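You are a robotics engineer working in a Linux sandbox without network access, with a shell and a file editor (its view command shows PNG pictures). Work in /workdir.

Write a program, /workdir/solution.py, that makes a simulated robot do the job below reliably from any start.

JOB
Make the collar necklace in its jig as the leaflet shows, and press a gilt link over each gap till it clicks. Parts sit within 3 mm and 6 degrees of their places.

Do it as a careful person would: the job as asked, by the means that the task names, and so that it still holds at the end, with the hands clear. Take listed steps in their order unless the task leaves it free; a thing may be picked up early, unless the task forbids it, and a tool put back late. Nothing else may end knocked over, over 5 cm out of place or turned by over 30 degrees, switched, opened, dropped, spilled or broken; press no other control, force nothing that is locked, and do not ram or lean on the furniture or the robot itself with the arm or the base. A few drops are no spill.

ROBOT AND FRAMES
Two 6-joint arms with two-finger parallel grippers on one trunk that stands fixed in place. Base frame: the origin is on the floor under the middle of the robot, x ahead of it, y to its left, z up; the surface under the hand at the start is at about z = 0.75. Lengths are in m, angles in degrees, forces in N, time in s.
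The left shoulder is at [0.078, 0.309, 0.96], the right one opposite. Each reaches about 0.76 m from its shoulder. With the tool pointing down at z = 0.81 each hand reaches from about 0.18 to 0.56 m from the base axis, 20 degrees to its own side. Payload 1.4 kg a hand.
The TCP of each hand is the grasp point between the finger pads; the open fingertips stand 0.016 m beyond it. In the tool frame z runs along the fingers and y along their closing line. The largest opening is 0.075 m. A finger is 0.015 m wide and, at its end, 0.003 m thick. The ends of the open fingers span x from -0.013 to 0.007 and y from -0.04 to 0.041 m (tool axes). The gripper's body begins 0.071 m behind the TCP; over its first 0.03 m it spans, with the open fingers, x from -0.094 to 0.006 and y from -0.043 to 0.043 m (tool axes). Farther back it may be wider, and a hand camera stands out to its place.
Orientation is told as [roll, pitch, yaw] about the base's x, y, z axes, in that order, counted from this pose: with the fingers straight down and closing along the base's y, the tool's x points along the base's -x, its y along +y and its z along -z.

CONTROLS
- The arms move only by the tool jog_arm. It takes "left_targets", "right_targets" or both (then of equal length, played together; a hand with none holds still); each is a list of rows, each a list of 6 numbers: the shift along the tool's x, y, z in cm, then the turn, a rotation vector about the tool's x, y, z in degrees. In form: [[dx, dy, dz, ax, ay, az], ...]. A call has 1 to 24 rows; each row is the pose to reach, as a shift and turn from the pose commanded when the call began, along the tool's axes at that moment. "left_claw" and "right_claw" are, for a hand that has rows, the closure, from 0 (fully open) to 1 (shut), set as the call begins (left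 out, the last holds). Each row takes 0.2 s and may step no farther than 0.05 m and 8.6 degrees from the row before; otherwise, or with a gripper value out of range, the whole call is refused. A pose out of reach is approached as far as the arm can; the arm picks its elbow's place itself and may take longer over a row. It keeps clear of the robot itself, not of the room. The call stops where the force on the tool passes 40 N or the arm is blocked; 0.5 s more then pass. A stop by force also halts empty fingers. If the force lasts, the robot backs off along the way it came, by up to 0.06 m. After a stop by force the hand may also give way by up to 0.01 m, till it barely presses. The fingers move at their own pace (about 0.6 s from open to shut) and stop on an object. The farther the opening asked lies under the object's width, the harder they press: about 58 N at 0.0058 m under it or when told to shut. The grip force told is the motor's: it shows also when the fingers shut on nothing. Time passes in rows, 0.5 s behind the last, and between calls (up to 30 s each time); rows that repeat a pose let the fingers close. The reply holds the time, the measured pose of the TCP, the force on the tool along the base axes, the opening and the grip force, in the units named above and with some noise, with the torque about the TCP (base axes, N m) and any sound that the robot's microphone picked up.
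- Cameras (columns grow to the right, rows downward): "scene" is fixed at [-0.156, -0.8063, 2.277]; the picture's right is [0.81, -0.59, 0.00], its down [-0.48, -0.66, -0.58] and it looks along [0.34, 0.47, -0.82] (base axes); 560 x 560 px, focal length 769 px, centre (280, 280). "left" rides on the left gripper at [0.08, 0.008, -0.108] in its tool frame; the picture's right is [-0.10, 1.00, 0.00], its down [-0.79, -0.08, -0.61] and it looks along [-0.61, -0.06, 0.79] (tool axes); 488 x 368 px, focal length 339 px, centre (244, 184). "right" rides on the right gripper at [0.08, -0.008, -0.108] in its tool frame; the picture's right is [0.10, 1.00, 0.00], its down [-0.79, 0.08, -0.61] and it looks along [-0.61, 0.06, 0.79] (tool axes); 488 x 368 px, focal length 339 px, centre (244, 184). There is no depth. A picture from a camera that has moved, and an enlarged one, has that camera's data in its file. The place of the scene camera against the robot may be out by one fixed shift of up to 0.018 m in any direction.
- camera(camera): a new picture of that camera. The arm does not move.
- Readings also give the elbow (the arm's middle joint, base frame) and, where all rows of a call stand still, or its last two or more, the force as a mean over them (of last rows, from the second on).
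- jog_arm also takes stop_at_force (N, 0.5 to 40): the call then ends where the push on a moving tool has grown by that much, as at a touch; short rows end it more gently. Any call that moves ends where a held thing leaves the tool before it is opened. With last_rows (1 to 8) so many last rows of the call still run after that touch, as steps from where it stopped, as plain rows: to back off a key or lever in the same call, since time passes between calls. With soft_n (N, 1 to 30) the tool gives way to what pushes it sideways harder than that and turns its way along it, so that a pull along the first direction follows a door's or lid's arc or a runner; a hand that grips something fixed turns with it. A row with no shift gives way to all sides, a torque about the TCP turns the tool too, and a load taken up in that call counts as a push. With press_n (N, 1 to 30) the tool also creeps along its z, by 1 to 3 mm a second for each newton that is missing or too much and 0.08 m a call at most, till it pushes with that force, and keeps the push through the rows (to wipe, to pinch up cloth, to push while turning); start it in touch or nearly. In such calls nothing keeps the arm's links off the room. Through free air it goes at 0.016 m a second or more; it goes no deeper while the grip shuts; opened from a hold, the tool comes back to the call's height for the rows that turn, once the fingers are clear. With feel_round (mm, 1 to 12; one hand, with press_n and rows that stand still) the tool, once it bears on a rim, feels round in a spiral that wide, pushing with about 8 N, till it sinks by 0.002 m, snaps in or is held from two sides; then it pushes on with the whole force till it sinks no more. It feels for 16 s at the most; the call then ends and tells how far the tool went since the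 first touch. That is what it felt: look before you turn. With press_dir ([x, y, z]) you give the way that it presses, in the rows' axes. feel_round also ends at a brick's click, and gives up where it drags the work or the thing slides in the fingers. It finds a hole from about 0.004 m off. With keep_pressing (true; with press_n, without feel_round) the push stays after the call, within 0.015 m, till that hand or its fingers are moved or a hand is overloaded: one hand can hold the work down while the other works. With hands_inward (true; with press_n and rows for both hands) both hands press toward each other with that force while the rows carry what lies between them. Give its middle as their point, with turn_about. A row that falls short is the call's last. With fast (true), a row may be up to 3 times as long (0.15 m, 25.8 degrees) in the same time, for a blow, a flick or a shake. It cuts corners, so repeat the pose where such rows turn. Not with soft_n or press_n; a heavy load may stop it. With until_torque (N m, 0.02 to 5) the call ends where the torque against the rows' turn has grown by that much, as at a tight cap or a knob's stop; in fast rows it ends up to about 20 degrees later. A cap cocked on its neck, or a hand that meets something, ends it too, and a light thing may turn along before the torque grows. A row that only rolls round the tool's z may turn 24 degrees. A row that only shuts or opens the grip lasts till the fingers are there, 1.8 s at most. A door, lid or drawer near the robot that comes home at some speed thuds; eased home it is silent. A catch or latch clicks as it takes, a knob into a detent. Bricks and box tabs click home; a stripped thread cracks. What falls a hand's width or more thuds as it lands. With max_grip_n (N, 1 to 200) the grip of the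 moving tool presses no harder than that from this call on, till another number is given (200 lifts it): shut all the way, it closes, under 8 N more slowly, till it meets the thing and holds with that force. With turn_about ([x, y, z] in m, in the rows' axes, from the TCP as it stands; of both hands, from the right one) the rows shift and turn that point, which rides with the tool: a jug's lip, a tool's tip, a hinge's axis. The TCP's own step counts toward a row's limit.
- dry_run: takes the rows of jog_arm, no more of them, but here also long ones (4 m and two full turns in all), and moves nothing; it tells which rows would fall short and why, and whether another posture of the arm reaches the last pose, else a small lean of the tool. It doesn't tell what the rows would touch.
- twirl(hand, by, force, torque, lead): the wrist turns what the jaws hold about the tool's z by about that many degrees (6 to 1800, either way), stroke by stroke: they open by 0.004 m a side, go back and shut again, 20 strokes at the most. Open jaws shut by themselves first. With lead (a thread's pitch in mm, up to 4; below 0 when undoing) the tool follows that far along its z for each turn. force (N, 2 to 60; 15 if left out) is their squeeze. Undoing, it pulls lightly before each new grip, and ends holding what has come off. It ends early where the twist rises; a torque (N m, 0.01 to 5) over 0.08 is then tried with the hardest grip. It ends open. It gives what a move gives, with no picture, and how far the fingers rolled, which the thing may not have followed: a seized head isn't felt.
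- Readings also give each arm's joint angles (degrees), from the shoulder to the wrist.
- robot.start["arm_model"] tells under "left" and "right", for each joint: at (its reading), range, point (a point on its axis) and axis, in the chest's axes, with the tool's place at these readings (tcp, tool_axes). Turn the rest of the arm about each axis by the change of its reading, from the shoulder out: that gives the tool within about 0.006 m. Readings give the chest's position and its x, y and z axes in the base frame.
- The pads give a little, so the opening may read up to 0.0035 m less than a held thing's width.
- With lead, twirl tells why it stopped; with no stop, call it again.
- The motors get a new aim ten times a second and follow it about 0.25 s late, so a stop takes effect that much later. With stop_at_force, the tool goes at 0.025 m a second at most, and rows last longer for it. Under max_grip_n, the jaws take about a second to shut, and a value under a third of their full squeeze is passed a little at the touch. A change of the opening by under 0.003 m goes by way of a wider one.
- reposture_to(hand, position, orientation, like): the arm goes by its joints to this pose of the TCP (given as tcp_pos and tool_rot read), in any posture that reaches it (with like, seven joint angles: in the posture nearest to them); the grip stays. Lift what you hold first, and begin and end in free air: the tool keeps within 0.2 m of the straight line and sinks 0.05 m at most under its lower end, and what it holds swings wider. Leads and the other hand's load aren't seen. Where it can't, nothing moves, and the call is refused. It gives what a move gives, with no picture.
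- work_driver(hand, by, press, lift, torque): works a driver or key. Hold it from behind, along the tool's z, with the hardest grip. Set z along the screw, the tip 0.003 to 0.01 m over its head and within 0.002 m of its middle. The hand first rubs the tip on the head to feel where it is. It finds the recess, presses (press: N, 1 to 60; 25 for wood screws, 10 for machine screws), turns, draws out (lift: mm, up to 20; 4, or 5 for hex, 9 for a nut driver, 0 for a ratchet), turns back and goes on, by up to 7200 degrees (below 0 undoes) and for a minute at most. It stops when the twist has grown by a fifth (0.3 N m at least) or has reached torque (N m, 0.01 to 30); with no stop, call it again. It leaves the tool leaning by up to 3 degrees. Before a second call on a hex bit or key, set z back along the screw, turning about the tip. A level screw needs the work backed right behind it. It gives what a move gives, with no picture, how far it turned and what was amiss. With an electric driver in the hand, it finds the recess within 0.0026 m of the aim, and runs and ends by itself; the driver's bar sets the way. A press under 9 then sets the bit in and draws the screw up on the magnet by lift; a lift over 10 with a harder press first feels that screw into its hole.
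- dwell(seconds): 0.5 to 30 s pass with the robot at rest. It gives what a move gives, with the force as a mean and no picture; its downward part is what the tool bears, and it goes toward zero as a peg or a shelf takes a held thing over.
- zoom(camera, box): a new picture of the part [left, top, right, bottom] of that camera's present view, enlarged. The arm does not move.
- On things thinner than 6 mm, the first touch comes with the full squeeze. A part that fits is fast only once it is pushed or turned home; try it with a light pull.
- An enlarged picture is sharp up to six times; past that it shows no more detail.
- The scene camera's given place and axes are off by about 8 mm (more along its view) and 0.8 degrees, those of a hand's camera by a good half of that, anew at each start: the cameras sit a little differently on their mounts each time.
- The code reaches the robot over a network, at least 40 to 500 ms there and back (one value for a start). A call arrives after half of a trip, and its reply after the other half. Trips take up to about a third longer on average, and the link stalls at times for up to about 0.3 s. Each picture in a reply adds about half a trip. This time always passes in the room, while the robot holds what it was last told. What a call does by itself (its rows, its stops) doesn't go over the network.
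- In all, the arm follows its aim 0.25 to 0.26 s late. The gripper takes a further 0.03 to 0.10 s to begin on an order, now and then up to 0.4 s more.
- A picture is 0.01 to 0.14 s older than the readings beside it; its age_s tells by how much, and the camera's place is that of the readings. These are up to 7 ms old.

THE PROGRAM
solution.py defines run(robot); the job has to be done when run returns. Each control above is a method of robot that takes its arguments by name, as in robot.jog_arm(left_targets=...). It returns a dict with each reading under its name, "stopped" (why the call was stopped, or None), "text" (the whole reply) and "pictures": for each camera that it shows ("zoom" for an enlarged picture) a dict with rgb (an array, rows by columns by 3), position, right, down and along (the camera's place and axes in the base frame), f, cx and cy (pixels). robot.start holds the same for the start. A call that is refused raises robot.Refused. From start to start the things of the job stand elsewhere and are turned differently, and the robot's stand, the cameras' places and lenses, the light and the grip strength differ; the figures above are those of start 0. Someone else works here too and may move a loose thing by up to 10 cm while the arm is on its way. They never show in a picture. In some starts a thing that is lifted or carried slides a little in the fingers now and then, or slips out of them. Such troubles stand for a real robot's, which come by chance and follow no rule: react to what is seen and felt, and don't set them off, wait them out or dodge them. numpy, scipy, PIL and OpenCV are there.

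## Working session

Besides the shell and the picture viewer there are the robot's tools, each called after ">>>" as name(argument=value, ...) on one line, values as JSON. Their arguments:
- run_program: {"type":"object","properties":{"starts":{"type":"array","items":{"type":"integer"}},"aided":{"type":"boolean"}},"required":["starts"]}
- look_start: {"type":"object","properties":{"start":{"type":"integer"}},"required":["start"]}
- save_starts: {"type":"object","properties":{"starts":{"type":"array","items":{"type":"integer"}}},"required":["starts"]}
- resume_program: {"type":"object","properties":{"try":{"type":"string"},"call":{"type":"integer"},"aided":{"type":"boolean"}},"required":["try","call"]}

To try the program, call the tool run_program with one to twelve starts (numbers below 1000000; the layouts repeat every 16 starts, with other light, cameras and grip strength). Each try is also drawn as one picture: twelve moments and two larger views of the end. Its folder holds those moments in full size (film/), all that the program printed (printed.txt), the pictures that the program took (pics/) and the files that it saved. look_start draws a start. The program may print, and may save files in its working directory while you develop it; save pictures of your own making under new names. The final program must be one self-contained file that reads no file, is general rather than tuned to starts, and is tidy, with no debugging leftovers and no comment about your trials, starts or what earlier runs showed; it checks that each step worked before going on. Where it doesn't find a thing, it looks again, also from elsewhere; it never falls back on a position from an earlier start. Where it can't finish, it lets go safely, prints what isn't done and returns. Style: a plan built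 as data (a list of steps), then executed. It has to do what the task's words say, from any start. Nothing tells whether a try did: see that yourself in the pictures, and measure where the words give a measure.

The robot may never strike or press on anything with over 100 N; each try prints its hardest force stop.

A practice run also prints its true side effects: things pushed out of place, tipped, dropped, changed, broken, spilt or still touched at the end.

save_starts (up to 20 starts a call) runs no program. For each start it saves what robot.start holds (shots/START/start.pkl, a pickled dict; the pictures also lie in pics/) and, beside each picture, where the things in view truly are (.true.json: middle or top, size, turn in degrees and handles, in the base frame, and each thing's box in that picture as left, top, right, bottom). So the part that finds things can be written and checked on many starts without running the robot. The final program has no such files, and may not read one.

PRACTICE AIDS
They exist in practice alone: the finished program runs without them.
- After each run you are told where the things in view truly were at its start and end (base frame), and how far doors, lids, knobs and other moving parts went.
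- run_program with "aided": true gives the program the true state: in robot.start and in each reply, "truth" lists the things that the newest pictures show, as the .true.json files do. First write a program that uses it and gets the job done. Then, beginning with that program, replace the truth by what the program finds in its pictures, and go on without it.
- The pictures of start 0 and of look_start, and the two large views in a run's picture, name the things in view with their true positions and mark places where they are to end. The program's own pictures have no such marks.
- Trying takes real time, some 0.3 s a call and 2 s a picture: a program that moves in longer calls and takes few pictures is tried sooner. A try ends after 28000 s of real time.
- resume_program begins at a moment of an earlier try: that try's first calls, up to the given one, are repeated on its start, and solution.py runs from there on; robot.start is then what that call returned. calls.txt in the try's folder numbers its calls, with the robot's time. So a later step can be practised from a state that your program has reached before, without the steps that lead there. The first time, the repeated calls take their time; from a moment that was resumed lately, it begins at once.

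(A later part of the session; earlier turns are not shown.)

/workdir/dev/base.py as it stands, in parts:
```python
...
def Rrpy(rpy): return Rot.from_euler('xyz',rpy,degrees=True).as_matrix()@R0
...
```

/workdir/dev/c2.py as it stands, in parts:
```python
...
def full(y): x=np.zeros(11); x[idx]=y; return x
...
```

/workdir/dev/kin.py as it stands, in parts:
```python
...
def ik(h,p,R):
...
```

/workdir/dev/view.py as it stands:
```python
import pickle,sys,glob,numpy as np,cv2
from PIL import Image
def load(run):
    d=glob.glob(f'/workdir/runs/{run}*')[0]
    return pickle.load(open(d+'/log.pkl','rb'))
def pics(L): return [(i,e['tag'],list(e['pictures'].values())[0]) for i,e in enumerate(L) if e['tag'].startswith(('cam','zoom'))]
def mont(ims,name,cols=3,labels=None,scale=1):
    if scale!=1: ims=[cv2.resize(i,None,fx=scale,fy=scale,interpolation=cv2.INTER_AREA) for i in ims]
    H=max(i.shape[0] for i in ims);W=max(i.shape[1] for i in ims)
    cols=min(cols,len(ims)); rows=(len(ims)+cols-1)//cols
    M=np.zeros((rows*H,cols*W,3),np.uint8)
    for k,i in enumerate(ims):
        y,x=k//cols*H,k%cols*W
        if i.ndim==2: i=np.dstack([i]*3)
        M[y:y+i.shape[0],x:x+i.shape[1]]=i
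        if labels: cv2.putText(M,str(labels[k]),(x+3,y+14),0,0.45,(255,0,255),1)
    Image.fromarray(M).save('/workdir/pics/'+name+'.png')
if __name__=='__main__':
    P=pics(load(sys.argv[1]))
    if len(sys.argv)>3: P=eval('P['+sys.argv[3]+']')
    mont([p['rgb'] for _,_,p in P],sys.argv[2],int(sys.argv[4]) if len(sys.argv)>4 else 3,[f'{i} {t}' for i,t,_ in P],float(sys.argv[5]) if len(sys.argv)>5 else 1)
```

>>> run_program(starts=[0,7], aided=true)

```text
start 0: the program ran to its end; ended at 330 s after 276 calls; force stops 0; side effects: none; picture: runs/011_start0/film.png
truly, at the start (base frame, m): centre plaque middle [0.335, -0.347, 0.763], turned -108.0 degrees; painted plaque middle [0.397, 0.357, 0.763], turned -82.0 degrees; painted plaque middle [0.566, 0.23, 0.763], turned -95.0 degrees; painted plaque middle [0.296, 0.336, 0.763], turned -46.0 degrees; painted plaque middle [0.471, 0.211, 0.763], turned -101.0 degrees; painted plaque middle [0.411, 0.19, 0.763], turned 90.0 degrees; painted plaque middle [0.498, 0.335, 0.763], turned 36.0 degrees; painted plaque middle [0.327, 0.197, 0.763], turned -94.0 degrees; painted plaque middle [0.59, 0.367, 0.763], turned 97.0 degrees; gilt link middle [0.571, -0.235, 0.767], turned -19.0 degrees; gilt link middle [0.627, -0.252, 0.758], turned -97.0 degrees; gilt link middle [0.626, -0.283, 0.758], turned -156.0 degrees; gilt link middle [0.461, -0.227, 0.766], turned -61.0 degrees; gilt link middle [0.305, -0.165, 0.766], turned -122.0 degrees; gilt link middle [0.48, -0.299, 0.768], turned -173.0 degrees; gilt link middle [0.335, -0.233, 0.766], turned 169.0 degrees
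truly, at the end (base frame, m): centre plaque middle [0.335, -0.347, 0.763], turned -108.0 degrees; painted plaque middle [0.397, 0.357, 0.763], turned -82.0 degrees; painted plaque middle [0.566, 0.23, 0.763], turned -95.0 degrees; painted plaque middle [0.296, 0.336, 0.763], turned -46.0 degrees; painted plaque middle [0.471, 0.211, 0.763], turned -101.0 degrees; painted plaque middle [0.411, 0.19, 0.763], turned 90.0 degrees; painted plaque middle [0.498, 0.335, 0.763], turned 36.0 degrees; painted plaque middle [0.327, 0.197, 0.763], turned -94.0 degrees; painted plaque middle [0.59, 0.367, 0.763], turned 97.0 degrees; gilt link middle [0.571, -0.235, 0.767], turned -19.0 degrees; gilt link middle [0.627, -0.252, 0.758], turned -97.0 degrees; gilt link middle [0.626, -0.283, 0.758], turned -156.0 degrees; gilt link middle [0.461, -0.227, 0.766], turned -61.0 degrees; gilt link middle [0.48, -0.299, 0.768], turned -173.0 degrees; gilt link middle [0.335, -0.233, 0.766], turned 169.0 degrees; gilt link middle [0.5, -0.399, 0.758], turned -147.0 degrees

start 7: the program ran to its end; ended at 382 s after 276 calls; force stops 0; side effects: none; picture: runs/011_start7/film.png
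truly, at the start (base frame, m): centre plaque middle [0.356, -0.286, 0.763], turned -98.0 degrees; painted plaque middle [0.441, 0.221, 0.763], turned -9.0 degrees; painted plaque middle [0.597, 0.14, 0.763], turned 90.0 degrees; painted plaque middle [0.362, 0.306, 0.763], turned -105.0 degrees; painted plaque middle [0.488, 0.135, 0.763], turned -38.0 degrees; painted plaque middle [0.436, 0.336, 0.761], turned 32.0 degrees; painted plaque middle [0.52, 0.324, 0.762], turned 175.0 degrees; painted plaque middle [0.393, 0.14, 0.763], turned 90.0 degrees; painted plaque middle [0.573, 0.271, 0.763], turned 1.0 degrees; gilt link middle [0.699, -0.396, 0.761], turned 139.0 degrees; gilt link middle [0.611, -0.208, 0.768], turned -123.0 degrees; gilt link middle [0.676, -0.286, 0.756], turned -74.0 degrees; gilt link middle [0.348, -0.192, 0.766], turned -22.0 degrees; gilt link middle [0.438, -0.301, 0.766], turned 45.0 degrees; gilt link middle [0.509, -0.434, 0.758], turned 164.0 degrees; gilt link middle [0.387, -0.398, 0.766], turned -134.0 degrees
truly, at the end (base frame, m): centre plaque middle [0.356, -0.286, 0.763], turned -98.0 degrees; painted plaque middle [0.441, 0.221, 0.763], turned -9.0 degrees; painted plaque middle [0.597, 0.14, 0.763], turned 90.0 degrees; painted plaque middle [0.362, 0.306, 0.763], turned -105.0 degrees; painted plaque middle [0.488, 0.135, 0.763], turned -38.0 degrees; painted plaque middle [0.436, 0.336, 0.761], turned 32.0 degrees; painted plaque middle [0.52, 0.324, 0.762], turned 175.0 degrees; painted plaque middle [0.393, 0.14, 0.763], turned 90.0 degrees; painted plaque middle [0.573, 0.271, 0.763], turned 1.0 degrees; gilt link middle [0.699, -0.396, 0.761], turned 139.0 degrees; gilt link middle [0.611, -0.208, 0.768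], turned -123.0 degrees; gilt link middle [0.676, -0.286, 0.756], turned -74.0 degrees; gilt link middle [0.348, -0.192, 0.766], turned -22.0 degrees; gilt link middle [0.438, -0.301, 0.766], turned 45.0 degrees; gilt link middle [0.509, -0.434, 0.758], turned 164.0 degrees; gilt link middle [0.387, -0.398, 0.766], turned -134.0 degrees
```

```bash
cd /workdir/dev; python3 - <<'E'
from view import *; from kin import *; from base import Rrpy
np.set_printoptions(linewidth=200,suppress=True)
D={}
for s in (0,7):
  for e in load(f'011_start{s}'):
    if 'T' in e:
      for h in ('left','right'): D.setdefault(e['tag'],[]).append((np.array(e[h+'_tcp_pos'])-e['T'][h])*1000)
for m in range(5): print(m,*[np.sqrt((np.array(D[f'{m}{s}'])**2).mean(0)).round(2) for s in range(6)])
E
```

```text
0 [1.38 0.97 2.8 ] [1.99 0.73 4.56] [0.83 0.83 1.03] [0.69 0.54 0.7 ] [0.63 0.47 0.86] [0.77 0.54 1.22]
1 [1.57 1.3  3.2 ] [1.35 0.67 1.03] [0.86 0.6  0.55] [0.87 0.67 0.74] [1.07 0.71 0.7 ] [0.73 0.6  0.59]
2 [1.63 1.23 2.87] [1.13 0.59 1.29] [1.06 0.86 1.32] [0.9  0.51 0.92] [1.11 0.75 1.08] [0.92 0.65 0.84]
3 [1.56 1.21 2.89] [1.01 0.69 1.08] [0.94 0.72 1.16] [0.86 0.65 1.02] [0.92 0.61 1.2 ] [1.   0.66 0.79]
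4 [1.88 1.27 2.83] [1.45 0.72 1.77] [1.28 0.55 1.68] [0.98 0.56 1.  ] [1.02 0.44 1.02] [0.95 0.48 0.82]
```

```bash
cd /workdir/dev; python3 - <<'E'
from view import *; from kin import *; from base import Rrpy; from plot import *
ims=[np.full((400,500,3),255,np.uint8) for j in range(6)]
for im in ims:
    for v in np.arange(-1,1.01,.25): cv2.line(im,(int(250+v*240),0),(int(250+v*240),400),(200,200,200));cv2.line(im,(0,int(200+v*240)),(500,int(200+v*240)),(200,200,200))
k=0
for s in (0,7):
 L=load(f'011_start{s}')
 for h in ('left','right'):
  for a,e in zip(L,L[1:]):
    if 'T' in e and e['tag'][0]!='4':
        Q=lambda e:np.degrees(ik(h,np.array(e[h+'_tcp_pos']),Rrpy(e[h+'_tool_rot'])))
        u=np.degrees(ik(h,*e['cmd'][h]))-Q(a); d=Q(e)-Q(a)
        for j in range(6): cv2.circle(ims[j],(int(250+u[j]*240),int(200-d[j]*240)),2,COL[k],-1)
  k+=1
mont(ims,'a',3,None,.9)
E
```

```text
(no output)
```

View /workdir/pics/a.png

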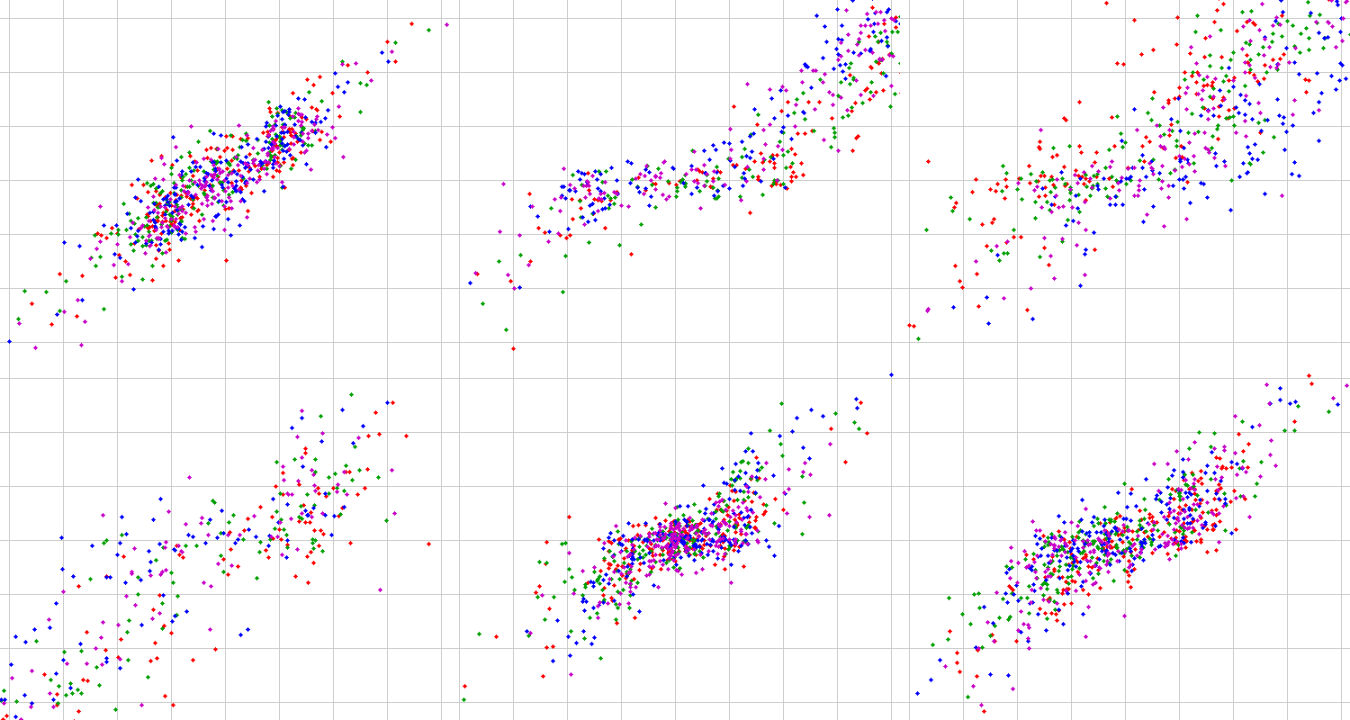

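```bash
cd /workdir/dev; python3 - <<'E'
from view import *; from kin import *; from base import Rrpy
from scipy.optimize import least_squares
np.set_printoptions(linewidth=200,suppress=True)
S=[]
for run in ('011_start0','011_start7'):
 L=load(run)
 for h in ('left','right'):
  Q=np.array([np.degrees(ik(h,np.array(e[h+'_tcp_pos']),Rrpy(e[h+'_tool_rot']))) for e in L]); C=np.array([np.degrees(ik(h,*e['cmd'][h])) for e in L])
  for i in range(4,len(L)):
    if 'T' in L[i] and L[i]['tag'][0] in '012' and L[i]['tag'][1]!='0': S.append((Q[i-4:i+1],C[i-4:i+1],len(S)))
Q=np.array([s[0] for s in S]);C=np.array([s[1] for s in S]); E=C-Q
for j in range(6):
    dq=np.diff(Q[:,:,j],axis=1); dc=np.diff(C[:,:,j],axis=1)
    for nm,X in (('a',np.c_[np.tanh(dq[:,3]/.1),dq[:,3]]),('b',np.c_[np.tanh(dq[:,3]/.1),dq[:,3],E[:,3,j],E[:,2,j],E[:,1,j],np.tanh(dq[:,2]/.1),np.tanh(dq[:,1]/.1),dq[:,2]])):
        X=np.c_[X,np.ones(len(X))]; c=np.linalg.lstsq(X,E[:,4,j],rcond=None)[0]; print(j,nm,c.round(2),E[:,4,j].std().round(3),(E[:,4,j]-X@c).std().round(3))
E
```

```text
0 a [ 0.06 -0.02 -0.03] 0.154 0.147
0 b [ 0.06 -0.44  0.83 -0.11 -0.02 -0.06  0.02  0.04 -0.01] 0.154 0.104
1 a [ 0.29 -0.07  0.07] 0.276 0.228
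1 b [ 0.26 -0.12  0.44  0.12 -0.   -0.09 -0.09 -0.03  0.12] 0.276 0.196
2 a [ 0.13 -0.03 -0.04] 0.307 0.297
2 b [ 0.08 -0.18  0.7   0.05  0.04 -0.12 -0.05 -0.01  0.12] 0.307 0.213
3 a [ 0.1  -0.01  0.  ] 0.279 0.272
3 b [ 0.08 -0.05  0.48 -0.01  0.06  0.01 -0.06 -0.02 -0.07] 0.279 0.237
4 a [0.06 0.04 0.04] 0.18 0.175
4 b [ 0.01 -0.5   1.14 -0.23 -0.04 -0.1   0.02  0.06  0.01] 0.18 0.104
5 a [ 0.12 -0.13 -0.02] 0.198 0.187
5 b [ 0.06 -0.67  1.22 -0.36  0.07 -0.1   0.01  0.04  0.  ] 0.198 0.113
```

```bash
mkdir -p /workdir/src; cd /workdir/src; cat > a_geom.py <<'E'
"""Makes the collar necklace in its jig: nine plaques into their pockets, nine links over the gaps.

All work is planned in the work frame: the base frame's height, but with its origin under the jig's
middle and the big pocket toward -x. Each arm learns where it stands in that frame from pictures of
the jig. Poses are 4 x 4 matrices, lengths are metres and angles are radians.
"""
import itertools
from collections import namedtuple

import cv2
import numpy as np
from numpy.linalg import inv, norm
from scipy.optimize import least_squares
from scipy.spatial.transform import Rotation

MM, DEG = 0.001, np.pi / 180
X, Y, Z = 0, 1, 2

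# ---------------------------------------------------------------------------------------- the plan

Step = namedtuple('Step', 'action kind bearing', defaults=(None, None))

# The leaflet's order. Bearings are degrees round the jig's middle; the big pocket is at 180.
PLAN = [
    Step('calibrate'),
    Step('lay', 'white', 180),
    Step('lay', 'red', 140), Step('lay', 'red', -140),
    Step('lay', 'green', 100), Step('lay', 'green', -100),
    Step('lay', 'blue', 60), Step('lay', 'blue', -60),
    Step('lay', 'yellow', 20), Step('lay', 'yellow', -20),
    *(Step('join', 'link', gap) for gap in (160, 120, 80, 40, 0, -40, -80, -120, -160)),
]


class Setback(Exception):
    """An action did not turn out as meant; the step may be tried again."""


# ---------------------------------------------------------------------------------------- geometry

def turn(axis, angle):
    """Pose, or array of poses, turned about a coordinate axis."""
    angle = np.asarray(angle, float)
    pose = np.zeros(angle.shape + (4, 4)) + np.eye(4)
    i, j = (axis + 1) % 3, (axis + 2) % 3
    pose[..., i, i] = pose[..., j, j] = np.cos(angle)
    pose[..., j, i], pose[..., i, j] = np.sin(angle), -np.sin(angle)
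    return pose


def shift(x=0.0, y=0.0, z=0.0):
    """Pose, or array of poses, shifted along the coordinate axes."""
    offset = np.stack(np.broadcast_arrays(x, y, z), -1)
    pose = np.zeros(offset.shape[:-1] + (4, 4)) + np.eye(4)
    pose[..., :3, 3] = offset
    return pose


def carried(pose, points):
    """Points given in a pose's own frame, in the outer frame."""
    return points @ pose[..., :3, :3].swapaxes(-1, -2) + pose[..., None, :3, 3]


def nudged(pose, motion):
    """The pose shifted by motion[:3] and turned about its own origin by the vector motion[3:]."""
    result = shift(*(pose[:3, 3] + motion[:3]))
    result[:3, :3] = Rotation.from_rotvec(motion[3:6]).as_matrix() @ pose[:3, :3]
    return result


def motion_between(start, end):
    """The motion with which nudged() takes start to end."""
    spin = Rotation.from_matrix(end[:3, :3] @ start[:3, :3].T).as_rotvec()
    return np.r_[end[:3, 3] - start[:3, 3], spin]


def unit(vectors):
    return vectors / np.maximum(norm(vectors, axis=-1, keepdims=True), 1e-12)


def ramp(value, zero, one):
    return np.clip((value - zero) / (one - zero), 0, 1)


def grid(*axes):
    """Every combination of the given values, as one flat array for each axis."""
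    return [a.ravel() for a in np.meshgrid(*axes, indexing='ij')]


def spread(along_mm, about_deg):
    """Standard deviations of a pose, from millimetres and degrees."""
    return np.r_[np.ones(3) * along_mm * MM, np.ones(3) * about_deg * DEG]


def mirrored(half_mm):
    half = np.array(half_mm) * MM
    return np.r_[half, half[::-1] * [-1, 1]]


def rectangle(x0, x1, y0, y1):
    return np.array([[x0, y0], [x1, y0], [x1, y1], [x0, y1]])


def circle(radius, count=12):
    angle = np.arange(count) * 2 * np.pi / count
    return radius * np.c_[np.cos(angle), np.sin(angle)]


def widened(outline, margin):
    """A convex, anticlockwise outline with all its edges moved outward."""
    normal = unit(np.roll(outline, -1, 0) - outline)[:, ::-1] * [1, -1]
    before = np.roll(normal, 1, 0)
    return outline + margin * (normal + before) / (1 + (normal * before).sum(1))[:, None]


def level(outline, z):
    return np.c_[outline, np.full(len(outline), z)]


def along_edges(corners, pitch):
    """Points spread over the edges of a closed polygon, and the edge's direction at each."""
    edges = np.roll(corners, -1, 0) - corners
    ends = np.cumsum(norm(edges, axis=1))
    run = np.arange(pitch / 2, ends[-1], pitch)
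    index = np.searchsorted(ends, run)
    direction = unit(edges)[index]
    return (corners + edges)[index] - direction * (ends[index] - run)[:, None], direction


# ----------------------------------------------------------------------------------------- the kit

TABLE_Z, BOARD_Z, RAIL_Z, JIG_Z = 0.750, 0.758, 0.768, 0.770
JIG_RADIUS, RING_RADIUS = 0.126, 0.06224
PLAY, RIM_WIDTH, RIM_HEIGHT = 1.5 * MM, 2 * MM, 3 * MM
PLAQUE_HEIGHT = 11 * MM
HOLE_ACROSS, HOLE_OUT = 16.25 * MM, 13.2 * MM
LINK_SIZE, PEG_LENGTH, PEG_SPAN = np.array([29, 12, 9]) * MM, 8 * MM, 21.2 * MM
SLOT_XS, SLOT_YS = (-0.03, 0.03, 0.09), (-0.325, -0.155)
SMALL_OUTLINE = mirrored([(18.95, 0), (30, 30.3), (26.2, 34)])
BIG_OUTLINE = mirrored([(18.95, 0), (30, 30.3), (27.1, 47.4), (14, 57.4)])

# solids: convex point sets; top: corners of the sharp-edged top face, if there is one.
Shape = namedtuple('Shape', 'solids top size')


def plaque_shape(outline):
    """A plaque about its middle: y points away from the jig's middle, z out of the painted face."""
    size = np.r_[np.ptp(outline, axis=0), PLAQUE_HEIGHT]
    top = level(outline - [0, size[Y] / 2], PLAQUE_HEIGHT / 2)
    return Shape([np.r_[top, top * [1, 1, -1]]], top, size)


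def link_shape():
    """A link about the middle of its bar: x runs along the bar, the pegs point to -z."""
    rounding = 2.5 * MM
    ways = unit(np.array(grid(*[(-1, -0.5, -0.01, 0.01, 0.5, 1)] * 3)).T)
    bar = np.sign(ways) * (LINK_SIZE / 2 - rounding) + ways * rounding
    peg = np.vstack([level(circle(radius * MM), -LINK_SIZE[Z] / 2 - part * PEG_LENGTH)
                     for radius, part in ((1.8, 0), (2.0, 0.6), (0.6, 1))])
    return Shape([bar, peg + [PEG_SPAN / 2, 0, 0], peg - [PEG_SPAN / 2, 0, 0]], None, LINK_SIZE)


SHAPES = dict.fromkeys(('red', 'green', 'blue', 'yellow'), plaque_shape(SMALL_OUTLINE))
SHAPES.update(white=plaque_shape(BIG_OUTLINE), link=link_shape())
POCKETS = {step.bearing: step.kind for step in PLAN if step.action == 'lay'}


def seat_of(kind, bearing):
    """Where a part belongs."""
    if kind == 'link':
        radius = (RING_RADIUS + HOLE_OUT) * np.cos(20 * DEG) + HOLE_ACROSS * np.sin(20 * DEG)
        height = PLAQUE_HEIGHT + LINK_SIZE[Z] / 2
    else:
        radius, height = RING_RADIUS + SHAPES[kind].size[Y] / 2, PLAQUE_HEIGHT / 2
    return turn(Z, (bearing - 90) * DEG) @ shift(0, radius, JIG_Z + height)


def pocket_outline(bearing):
    kind = POCKETS[bearing]
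    return carried(seat_of(kind, bearing), SHAPES[kind].top)[:, :2]


def rim_sections():
    """Cross sections of the pockets' rims over the jig's floor, and the rim's direction at each."""
    sections, directions = [], []
    for bearing in POCKETS:
        outline = level(pocket_outline(bearing), 0)
        for index, (a, b) in enumerate(zip(outline, np.roll(outline, -1, 0))):
            if index == len(outline) - 2 or norm(b - a) < 0.01:
                continue
            out = np.cross(unit(b - a), [0, 0, 1])
            width = RIM_WIDTH if index else 2 * RIM_WIDTH  # two rims lie between neighbours
            for part in np.linspace(0.15, 0.85, int(norm(b - a) / 0.005)):
                sections.append([a + (b - a) * part + out * (PLAY + across) + [0, 0, up]
                                 for across in (0, width) for up in (0, RIM_HEIGHT)])
                directions.append(unit(b - a))
    return np.array(sections), np.array(directions)


RIMS, RIM_DIRECTIONS = rim_sections()
JIG = shift(z=JIG_Z)


# --------------------------------------------------------------------------------------- the robot

UPPER_ARM, FOREARM, FOREARM_BEND, WRIST_LINK, SHOULDER_OUT = 0.264, 0.25224, 13.76 * DEG, 0.07395, 0.02
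TIP_FROM_TCP = shift(z=0.016)  # poses of the hand are those of the point between the fingers' ends
TIP_FROM_WRIST = shift(0.044, 0, 0.1823)
JOINT_LOW = np.array([-135, -60, 27, -82, -80, -114]) * DEG
JOINT_HIGH = np.array([135, 112, 165, 82, 80, 114]) * DEG
WIDEST = 0.075

# Sections of a finger in mm: height over its end, back edge, front edge, thickness.
FINGER = np.array([(0, -5.5, 6, 3), (25, -30.5, 6, 7.5), (48, -55, 6, 14), (65, -96, 6, 21),
                   (87, -96, 6, 24)]) * MM


def arm_frames(joints):
    """Poses of upper arm, forearm, both wrist links, hand and tip, from the arm's own base."""
    q = np.moveaxis(joints, -1, 0)
    upper = turn(Z, q[0]) @ shift(SHOULDER_OUT) @ turn(Y, q[1])
    fore = upper @ shift(z=UPPER_ARM) @ turn(Y, q[2])
    pitch = fore @ shift(-FOREARM * np.sin(FOREARM_BEND), 0, FOREARM * np.cos(FOREARM_BEND)) @ turn(Y, q[3])
    wrist = pitch @ shift(z=WRIST_LINK) @ turn(X, q[4])
    hand = wrist @ turn(Z, q[5])
    return upper, fore, pitch, wrist, hand, hand @ TIP_FROM_WRIST


def arm_joints(tip):
    """The joint angles for poses of the tip; beyond the arm's reach the elbow is out of range."""
    x, y, z = np.moveaxis((tip @ inv(TIP_FROM_WRIST))[..., :3, 3], -1, 0)
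    swing = np.arctan2(y, x)
    local = turn(Z, -swing) @ tip
    pitch = np.arctan2(local[..., 0, 2], local[..., 2, 2]) % (2 * np.pi)
    side = -np.arcsin(local[..., 1, 2].clip(-1, 1))
    rest = turn(X, -side) @ turn(Y, -pitch) @ local
    out, up = np.hypot(x, y) - SHOULDER_OUT - WRIST_LINK * np.sin(pitch), z - WRIST_LINK * np.cos(pitch)
    cosine = ((out ** 2 + up ** 2 - UPPER_ARM ** 2 - FOREARM ** 2) / (2 * UPPER_ARM * FOREARM)).clip(-1, 1)
    bend = np.arccos(cosine)
    lift = np.arctan2(out, up) - np.arctan2(FOREARM * np.sin(bend), UPPER_ARM + FOREARM * cosine)
    elbow = bend + FOREARM_BEND
    roll = np.arctan2(rest[..., 1, 0], rest[..., 0, 0])
    return np.stack([swing, lift, elbow, pitch - lift - elbow, side, roll], -1)


def gravity_torques(joints):
    """Roughly what the arm's own weight puts on each joint but the first, in N m."""
    frames = arm_frames(joints)[:5]
    masses = ((1.47, (0, 0, 0.13)), (1.0, (-0.03, 0, 0.12)), (0.47, (0, 0, 0.06)), (0.4, (0, 0, 0)),
              (0.9, (0.009, 0, 0.071)))
    centres = [(mass, (frame @ shift(*centre))[..., :3, 3]) for frame, (mass, centre) in zip(frames, masses)]
    torques = []
    for index, (frame, axis) in enumerate(zip(frames, (Y, Y, Y, X, Z))):
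        moment = sum(mass * (centre - frame[..., :3, 3]) for mass, centre in centres[index:])
        torques.append((np.cross(moment, [0, 0, -9.81]) * frame[..., :3, axis]).sum(-1))
    return np.stack(torques, -1)


def finger_solids(opening, pieces=len(FINGER) - 1):
    """Convex pieces of both fingers, from their ends up."""
    return [np.array([(x, side * (opening / 2 + y), -up) for up, back, front, thick in FINGER[i:i + 2]
                      for x in (back, front) for y in (0, thick)])
            for side in (-1, 1) for i in range(pieces)]


E
cat > b_vision.py <<'E'
# ------------------------------------------------------------------------------------------ seeing

class Shot:
    """A hand camera's picture; pose has x to the picture's right, y down it and z along the view."""

    def __init__(self, picture, tip, mount, opening, balance):
        self.rgb = cv2.GaussianBlur(np.float32(picture['rgb'] * balance), (0, 0), 0.6)
        self.focal, self.centre = picture['f'], np.array([picture['cx'], picture['cy']]) - 0.5
        self.tip, self.pose, self.opening = tip, tip @ mount, opening
        self.free = np.ones(self.rgb.shape[:2], np.float32)
        palm = np.array(grid((-0.02, 0.008), (-0.06, 0.06), (-0.068, -0.1))).T
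        for solid in finger_solids(opening) + [palm]:
            self.blank(carried(tip, solid))

    def blank(self, solid):
        """Marks what a convex solid covers as not to be looked at."""
        corners = cv2.convexHull(self.project(solid).clip(-1e4, 1e4).round().astype(np.int32))
        cv2.fillConvexPoly(self.free, corners, 0)
        cv2.polylines(self.free, [corners], True, 0, int(self.focal / 110) + 1)

    @property
    def eye(self):
        return self.pose[:3, 3]

    def project(self, points):
        seen = (points - self.eye) @ self.pose[:3, :3]
        return seen[..., :2] / np.maximum(seen[..., 2:], MM) * self.focal + self.centre

    def ground(self, pixels, height):
        """Where the rays through pixels meet a level plane."""
        rays = (pixels - self.centre) / self.focal @ self.pose[:3, :2].T + self.pose[:3, 2]
        return self.eye + rays * (height - self.eye[Z]) / np.minimum(rays[..., 2:], -0.01)

    def scale(self, point):
        """Pixels a metre, at a point's distance."""
        return self.focal / max((point - self.eye) @ self.pose[:3, 2], 0.05)

    def across(self, points, directions):
        """Unit vectors in the picture at right angles to edges through the points."""
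        return unit(self.project(points + MM * directions) - self.project(points))[:, ::-1] * [1, -1]

    def sight_planes(self, pixels, normals):
        """Normals of the planes through the camera and through lines in the picture."""
        lean = (normals * (self.centre - pixels)).sum(1) / self.focal
        return unit(np.c_[normals, lean]) @ self.pose[:3, :3].T


def sample(image, pixels):
    pixels = np.float32(pixels)
    return cv2.remap(image, pixels[..., 0], pixels[..., 1], cv2.INTER_LINEAR)


def brightness(rgb):
    return np.log(rgb.mean(-1) + 12)


def likeness(kind, rgb):
    """How much colours look like those of a kind of thing, from 0 to 1."""
    hue, saturation, value = np.moveaxis(cv2.cvtColor(rgb, cv2.COLOR_RGB2HSV), -1, 0)
    saturation = saturation * value / (value + 8)
    if kind == 'white':
        return ramp(rgb.min(-1), 95, 150) * ramp(saturation, 0.26, 0.14)
    if kind == 'finger':
        return ramp(value, 170, 110) * ramp(rgb[..., 0] - rgb[..., 2], 45, 20)
    if kind == 'link':
        saturation = (rgb[..., 1] - rgb[..., 2]) / (rgb[..., 1] + 8)
    middle, width, pale, full = {
        'red': (5, 14, 0.3, 0.5), 'green': (135, 28, 0.2, 0.4), 'blue': (238, 16, 0.25, 0.45),
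        'yellow': (58, 11, 0.25, 0.45), 'link': (50, 17, 0.28, 0.46), 'wood': (35, 20, 0.1, 0.2)}[kind]
    return ramp(abs((hue - middle + 180) % 360 - 180), width + 7, width) * ramp(saturation, pale, full)


def peak(scores, offsets):
    """For each row of scores: the offset of its highest value, between samples, and that value."""
    rows, best = np.arange(len(scores)), scores.argmax(1)
    inner = best.clip(1, len(offsets) - 2)
    before, top, after = (scores[rows, inner + k] for k in (-1, 0, 1))
    between = ((after - before) / np.maximum(4 * top - 2 * before - 2 * after, 1e-6)).clip(-0.5, 0.5)
    return offsets[inner] + between * (offsets[1] - offsets[0]), top * (best == inner)


# points: on the model, in its own frame; planes: where the picture shows them; support: 0 to 1.
Edges = namedtuple('Edges', 'points planes support')
NO_EDGES = Edges(np.zeros((0, 3)), np.zeros((0, 3)), np.zeros(0))
# matched: how many of the model's edge points the pictures bear out, of so many in sight.
Fit = namedtuple('Fit', 'pose matched in_sight')


def rim_edges(shot, pose, reach, hidden=None):
    """Finds the dark bands of the jig's rims within reach of where a pose of the jig puts them."""
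    world = carried(pose, RIMS)
    pixels, normals = shot.project(world), shot.across(world[:, 0], RIM_DIRECTIONS @ pose[:3, :3].T)
    extent, rows = (pixels * normals[:, None]).sum(2), np.arange(len(RIMS))
    first, last = extent.argmin(1), extent.argmax(1)
    span = max(reach * shot.scale(pose[:3, 3]), 1.5)
    offsets, step = np.arange(-span, span + 0.1, 0.5), normals[:, None]
    falls, usable = [], 1
    for corner, out in ((first, -step), (last, step)):
        line = pixels[rows, corner][:, None] + offsets[:, None] * step
        falls.append(brightness(sample(shot.rgb, line + 0.8 * out)) - brightness(sample(shot.rgb, line - 0.8 * out)))
        usable = usable * likeness('wood', sample(shot.rgb, line + 2.5 * out)) * sample(shot.free, line)
    offset, strength = peak(sum(falls) * (np.minimum(*falls) > 0.02) * usable, offsets)
    middle = (pixels[rows, first] + pixels[rows, last]) / 2
    keep = sample(shot.free, middle[None])[0] > 0.99
    if hidden:
        keep &= ~hidden(world.mean(1), shot.eye)
    planes = shot.sight_planes(middle + offset[:, None] * normals, normals)
    return Edges((RIMS[rows, first] + RIMS[rows, last])[keep] / 2, planes[keep], ramp(strength, 0.08, 0.2)[keep])


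def outline_probes(shot, shape, pose):
    """Points on a shape's outline and top edges, their outward ways in the picture, and which are creases."""
    solids = [carried(pose, solid) for solid in shape.solids]
    loops = [solid[cv2.convexHull(np.float32(shot.project(solid)), returnPoints=False)[:, 0]] for solid in solids]
    borders = [np.float32(shot.project(loop)) for loop in loops]
    probes = []
    for loop in loops + ([] if shape.top is None else [carried(pose, shape.top)]):
        crease = len(probes) == len(loops)
        points, directions = along_edges(loop, 1.5 * MM)
        pixels, normals = shot.project(points), shot.across(points, directions)
        normals *= np.sign(((pixels - pixels.mean(0)) * normals).sum(1))[:, None]
        beyond = pixels + normals * 0.8 * MM * shot.scale(points[0])
        inside = np.array([any(cv2.pointPolygonTest(border, tuple(p), False) > 0 for border in borders)
                           for p in beyond])
        probes.append(np.c_[points, normals, inside][inside == crease])
    probes = np.vstack(probes)
    return probes[:, :3], probes[:, 3:5], probes[:, 5] > 0


def outline_edges(shot, pose, reach, kind, shape, hidden=None):
    """Finds the edges of a thing within reach of where a pose of it puts them."""
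    points, normals, crease = outline_probes(shot, shape, pose)
    pixels, scale = shot.project(points), shot.scale(pose[:3, 3])
    keep = sample(shot.free, pixels[None])[0] > 0.99
    if hidden:
        keep &= ~hidden(points, shot.eye)
    if not keep.any():
        return NO_EDGES
    points, pixels, normals, crease = points[keep], pixels[keep], normals[keep], crease[keep]
    span, side = max(reach * scale, 1.5), max(0.7 * MM * scale, 1.5)
    offsets, out = np.arange(-span, span + 0.1, 0.5), normals[:, None]
    line = pixels[:, None] + offsets[:, None] * out
    inner, outer = (sample(shot.rgb, line + way * out) for way in (-0.9, 0.9))
    within, without = (sum(likeness(kind, sample(shot.rgb, line + way * k * side * out)) for k in (1, 1.8)) / 2
                       for way in (-1, 1))
    contrast = norm(inner - outer, axis=2) / (norm(inner + outer, axis=2).mean(1, keepdims=True) / 2 + 30)
    fitting = np.where(crease[:, None], within * (inner.sum(2) > outer.sum(2)), ramp(within - without, 0.05, 0.5))
    scores = contrast * fitting * (sample(shot.free, line + side * out) > 0.99)
    offset, strength = peak(scores * (1 - 0.5 * (offsets / span) ** 2), offsets)
    planes = shot.sight_planes(pixels + offset[:, None] * normals, normals)
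    return Edges(carried(inv(pose), points), planes, ramp(strength, 0.03, 0.1))


def refine(guess, doubt, shots, find_edges, reaches_mm, prior=None):
    """Moves a pose until its model's edges lie on those in the shots; doubt weighs the prior pose."""
    pose, prior = guess, guess if prior is None else prior
    for reach in np.array(reaches_mm) * MM:
        found = [find_edges(shot, pose, reach) for shot in shots]
        points, planes, support = (np.concatenate(column) for column in zip(*found))
        wanted = np.concatenate([edges.planes @ shot.eye for edges, shot in zip(found, shots)])
        for _ in range(3):
            world = carried(pose, points)
            miss = wanted - (planes * world).sum(1)
            slopes = np.c_[planes, np.cross(world - pose[:3, 3], planes)]
            weight = support / (1 + (2 * miss / reach) ** 2) ** 2 / (0.3 * MM + reach / 4) ** 2
            stiffness = slopes.T @ (slopes * weight[:, None]) + np.diag(doubt ** -2)
            pull = slopes.T @ (weight * miss) + motion_between(pose, prior) / doubt ** 2
            pose = nudged(pose, np.linalg.solve(stiffness, pull))
    return Fit(pose, (support * ramp(abs(miss), reach, reach / 3)).sum(), len(points))


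def fit_part(kind, guess, doubt, shots, reaches_mm=(4, 3, 2, 1.2, 0.8), hidden=None, prior=None):
    def find_edges(shot, pose, reach):
        return outline_edges(shot, pose, reach, kind, SHAPES[kind], hidden)
    return refine(guess, doubt, shots, find_edges, reaches_mm, prior)


def search_jig(shot, near, radius, yaws):
    """Seeks the rims' pattern round a pose, allowing for a camera that is some degrees off."""
    cell, half = 3 * MM, 44
    size = int(0.012 * shot.scale(near[:3, 3])) | 1
    dark = cv2.morphologyEx(brightness(shot.rgb), cv2.MORPH_BLACKHAT, np.ones((size, size), np.uint8))
    wood = cv2.erode(cv2.blur(likeness('wood', shot.rgb), (5, 5)), np.ones((5, 5), np.uint8))
    dark = cv2.GaussianBlur(dark.clip(0, 0.5) * wood * shot.free, (0, 0), 2)
    patterns = []
    for yaw in yaws:
        pattern = np.zeros((2 * half + 1,) * 2, np.float32)
        spots = (carried(turn(Z, yaw), RIMS.mean(1)) / cell).round().astype(int) + half
        pattern[spots[:, X], spots[:, Y]] = 1
        patterns.append(cv2.GaussianBlur(pattern, (0, 0), 1) - cv2.GaussianBlur(pattern, (0, 0), 3))
    ticks = np.arange(-radius - half * cell, radius + half * cell, cell)
    plane = level(np.array(grid(ticks, ticks)).T, 0).reshape(len(ticks), len(ticks), 3)
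    best, best_pose = -np.inf, near
    for rise, roll, pitch in itertools.product((-0.02, 0, 0.02), *[np.array([-6, -2, 2, 6]) * DEG] * 2):
        pose = near @ shift(z=rise) @ turn(X, roll) @ turn(Y, pitch)
        flat = sample(dark, shot.project(carried(pose, plane)))
        for yaw, pattern in zip(yaws, patterns):
            _, score, _, (column, row) = cv2.minMaxLoc(cv2.matchTemplate(flat, pattern, cv2.TM_CCORR))
            if score > best:
                best, best_pose = score, pose @ shift(ticks[row + half], ticks[column + half]) @ turn(Z, yaw)
    return refine(best_pose, spread(30, 10), [shot], rim_edges, (10, 8, 6, 4, 2.5, 1.5, 1.2))


E
cd ../dev; cat > lib.py <<'E'
import glob,pickle,sys,time
exec(''.join(open(f).read() for f in sorted(glob.glob('/workdir/src/[a-y]_*.py'))))
from view import load,pics,mont
np.set_printoptions(linewidth=200,suppress=True,precision=2)
def toolpose(e,h):
    T=shift(*e[h+'_tcp_pos']); T[:3,:3]=Rotation.from_euler('xyz',e[h+'_tool_rot'],degrees=True).as_matrix()@np.diag([-1,1,-1]); return T@TIP_FROM_TCP
def campose(p):
    T=shift(*p['position']); T[:3,:3]=Rotation.from_matrix(np.array([p['right'],p['down'],p['along']]).T).as_matrix(); return T
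def dots(im,u,col,k=1):
    for p in u: cv2.circle(im,(int(round((p[0]+.5)*k*4-2)),int(round((p[1]+.5)*k*4-2))),3,col,-1,cv2.LINE_AA,2)
def img(shot): return np.ascontiguousarray(shot.rgb.clip(0,255).astype(np.uint8))
def mm(v): return np.r_[v[:3]/MM,v[3:]/DEG]
E
cat > t1.py <<'E'
from lib import *
ims=[]
for s in (17,18,19,20,21,22,23,24,25,27,28,29):
    L=load(f'009_start{s}')
    for h in ('left','right'):
        mount=inv(toolpose(L[0],h))@campose(L[0]['pictures'][h])
        i,t,p=[x for x in pics(L) if x[1]=='cam '+h][0]
        shot=Shot(p,campose(p)@inv(mount),mount,L[i][h+'_grip_width'],np.ones(3))
        t0=time.time(); f=search_jig(shot,shift(.43,-.02,JIG_Z),.16,np.arange(-20,20,5)*DEG)
        c=sample(shot.rgb,shot.project(carried(f.pose,level(circle(.115,40),0)))[None])[0]; c=np.median(c[c[:,0]>c[:,2]*1.2],0)
        print(s,h,mm(motion_between(JIG,f.pose)),round(f.matched),f.in_sight,round(time.time()-t0,2),c,c/c[1],L[i][h+'_grip_width'])
        im=img(shot); im[shot.free<.5,1]//=2; dots(im,shot.project(carried(f.pose,RIMS.mean(1))),(0,0,255)); ims.append(im)
mont(ims[:8],'a',4,None,.8)
E
python3 t1.py
```

```text
17 left [471.43 -60.19  16.34  -2.33  -2.12   2.01] 77 89 0.27 [227.85 210.42 160.28] [1.08 1.   0.76] 0.0028
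17 right [455.7  -55.29   1.16  -0.3   -0.43   1.27] 111 150 0.26 [183.78 167.95 128.69] [1.09 1.   0.77] 0.0019
18 left [ 359.86 -105.55    3.35   -2.12    0.67    2.43] 117 142 0.26 [164.27 147.37 115.4 ] [1.11 1.   0.78] 0.0015
18 right [352.81 -93.99   4.37   1.5    1.36   1.22] 147 183 0.27 [209.41 182.13 145.27] [1.15 1.   0.8 ] 0.0031
19 left [522.06 -24.46  -2.57  -1.47  -2.98  -3.08] 99 118 0.25 [183.53 165.59 138.37] [1.11 1.   0.84] 0.0014
19 right [502.82   0.02  -6.03   1.54   2.73  -1.28] 95 101 0.26 [209.92 195.24 155.81] [1.08 1.   0.8 ] 0.0029
20 left [416.07 -82.22  12.45  -5.33  -6.08 -11.63] 12 107 0.26 [195.86 174.73 142.22] [1.12 1.   0.81] 0.0021
20 right [463.07 -95.19  -9.46   1.09  -0.03  -1.18] 152 183 0.26 [183.98 165.69 132.21] [1.11 1.   0.8 ] 0.0029
21 left [522.05 -33.76   8.21  -1.82  -3.97  -2.42] 91 101 0.26 [208.51 192.86 153.79] [1.08 1.   0.8 ] 0.0027
21 right [504.23  -8.62  -8.51  -1.63   1.88   1.46] 105 112 0.26 [197.07 180.13 136.07] [1.09 1.   0.76] 0.0015
22 left [419.15   4.65 -11.64  -1.09   1.19   3.88] 136 171 0.26 [182.19 152.1  106.11] [1.2 1.  0.7] 0.0014
22 right [402.9   13.25   1.39   0.97   0.97   3.27] 130 144 0.27 [169.53 142.7  103.32] [1.19 1.   0.72] 0.0028
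23 left [515.79 -65.77  -0.44  -1.24  -0.59  -1.75] 68 76 0.25 [183.09 169.95 142.45] [1.08 1.   0.84] 0.0025
23 right [513.41 -35.98   3.38   1.22  -0.36   2.53] 103 130 0.26 [166.7  157.94 128.46] [1.06 1.   0.81] 0.0027
24 left [452.9   39.18 -10.75  -2.38   1.88   0.64] 137 160 0.25 [139.33 127.68  97.97] [1.09 1.   0.77] 0.0016
24 right [466.41  32.67 -10.4   -1.4    1.69  -1.99] 85 97 0.26 [181.32 171.35 132.83] [1.06 1.   0.78] 0.0016
25 left [362.31 -48.47  -2.08  -1.26   1.68   2.57] 105 156 0.26 [150.88 147.24 115.5 ] [1.02 1.   0.78] 0.0022
25 right [358.93  -9.86   2.03   4.42  -3.58   5.16] 136 166 0.26 [154.53 138.37 105.26] [1.12 1.   0.76] 0.0022
27 left [525.6   49.28   4.71  -0.56  -2.03   0.07] 133 195 0.26 [191.01 163.07 122.03] [1.17 1.   0.75] 0.0022
27 right [510.54  49.4    2.39  -0.41   0.04   0.42] 56 60 0.26 [231.88 219.92 171.65] [1.05 1.   0.78] 0.0028
28 left [455.44  30.05  -9.75  -1.59   0.11  -3.07] 129 159 0.26 [193.92 168.97 123.48] [1.15 1.   0.73] 0.0017
28 right [469.82  39.82  -4.9   -0.39  -0.86  -2.76] 58 81 0.26 [209.21 176.02 119.06] [1.19 1.   0.68] 0.0026
29 left [471.06  -9.2   11.75  -2.13  -3.05   0.49] 91 121 0.25 [191.86 181.01 146.59] [1.06 1.   0.81] 0.002
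29 right [470.79  31.81  22.07   5.54  -2.17  -2.37] 70 77 0.26 [222.44 206.98 163.94] [1.07 1.   0.79] 0.0023
```

View /workdir/pics/a.png

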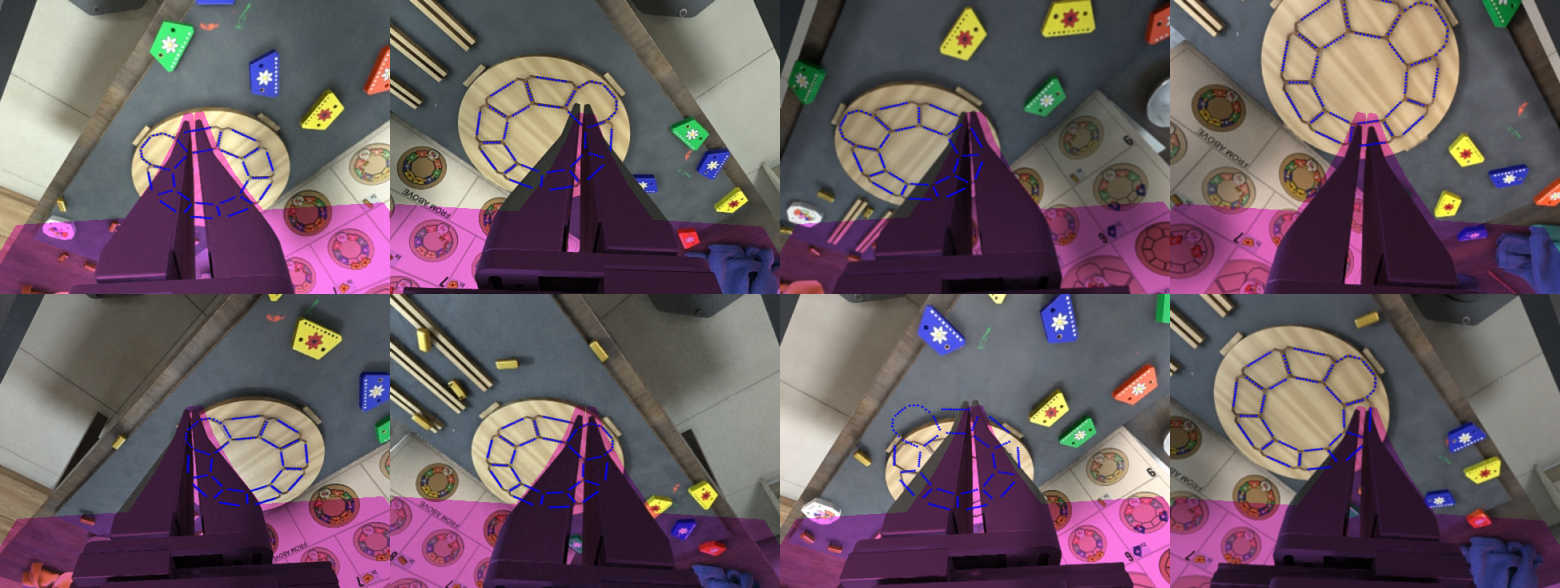

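```bash
cd /workdir/dev; sed -i 's/(-0.068, -0.1)/(-0.085, -0.1)/' ../src/b_vision.py; cat > t2.py <<'E'
from lib import *
L=load('008_start10'); ims=[];lab=[]
for i,t,p in pics(L):
    h='left' if 'left' in t else 'right'
    if 'scene' in t: continue
    if 'cam' in t: h=min(('left','right'),key=lambda h:norm(np.array(L[i][h+'_tcp_pos'])-p['position']))
    mount=inv(toolpose(L[0],h))@campose(L[0]['pictures'][h]); w=L[i][h+'_grip_width']
    shot=Shot(p,np.eye(4),mount,w,np.ones(3)); shot.free[:]=1
    sh=Shape(finger_solids(w,1),None,None)
    fe=lambda s,pose,reach: outline_edges(s,pose,reach,'finger',sh,lambda P,e: P[:,2]<pose[2,3]-.022)
    f=refine(np.eye(4),spread(10,.5),[shot],fe,(8,6,4,2,1,.6))
    print(i,t,h,w,round(p['f']),mm(motion_between(np.eye(4),f.pose)),round(f.matched),f.in_sight)
    im=img(shot); P,_,_=outline_probes(shot,Shape(finger_solids(w),None,None),f.pose); dots(im,shot.project(P),(0,255,255)); ims.append(im); lab.append(i)
mont(ims[:12],'a',4,lab,.9)
E
python3 t2.py
```

```text
4 cam  right 0.075 339 [ 3.62  0.3  -5.19 -0.02 -0.05 -0.06] 78 91
5 zoom right  right 0.075 690 [ 3.63  0.37 -4.61 -0.03 -0.02 -0.01] 67 86
7 cam  right 0.0307 339 [ 3.85  0.34 -6.22  0.01 -0.   -0.04] 83 90
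8 zoom right  right 0.0307 690 [ 3.66  0.41 -5.04 -0.04  0.02 -0.1 ] 78 90
10 cam  right 0.0 339 [-3.32  1.25  0.96 -0.05  0.04  0.  ] 30 33
11 zoom right  right 0.0 690 [-2.99  1.23  1.06 -0.06  0.05  0.  ] 30 33
12 zoom right  right 0.0 2069 [-1.98  1.1  -0.35 -0.07  0.05  0.01] 29 33
```

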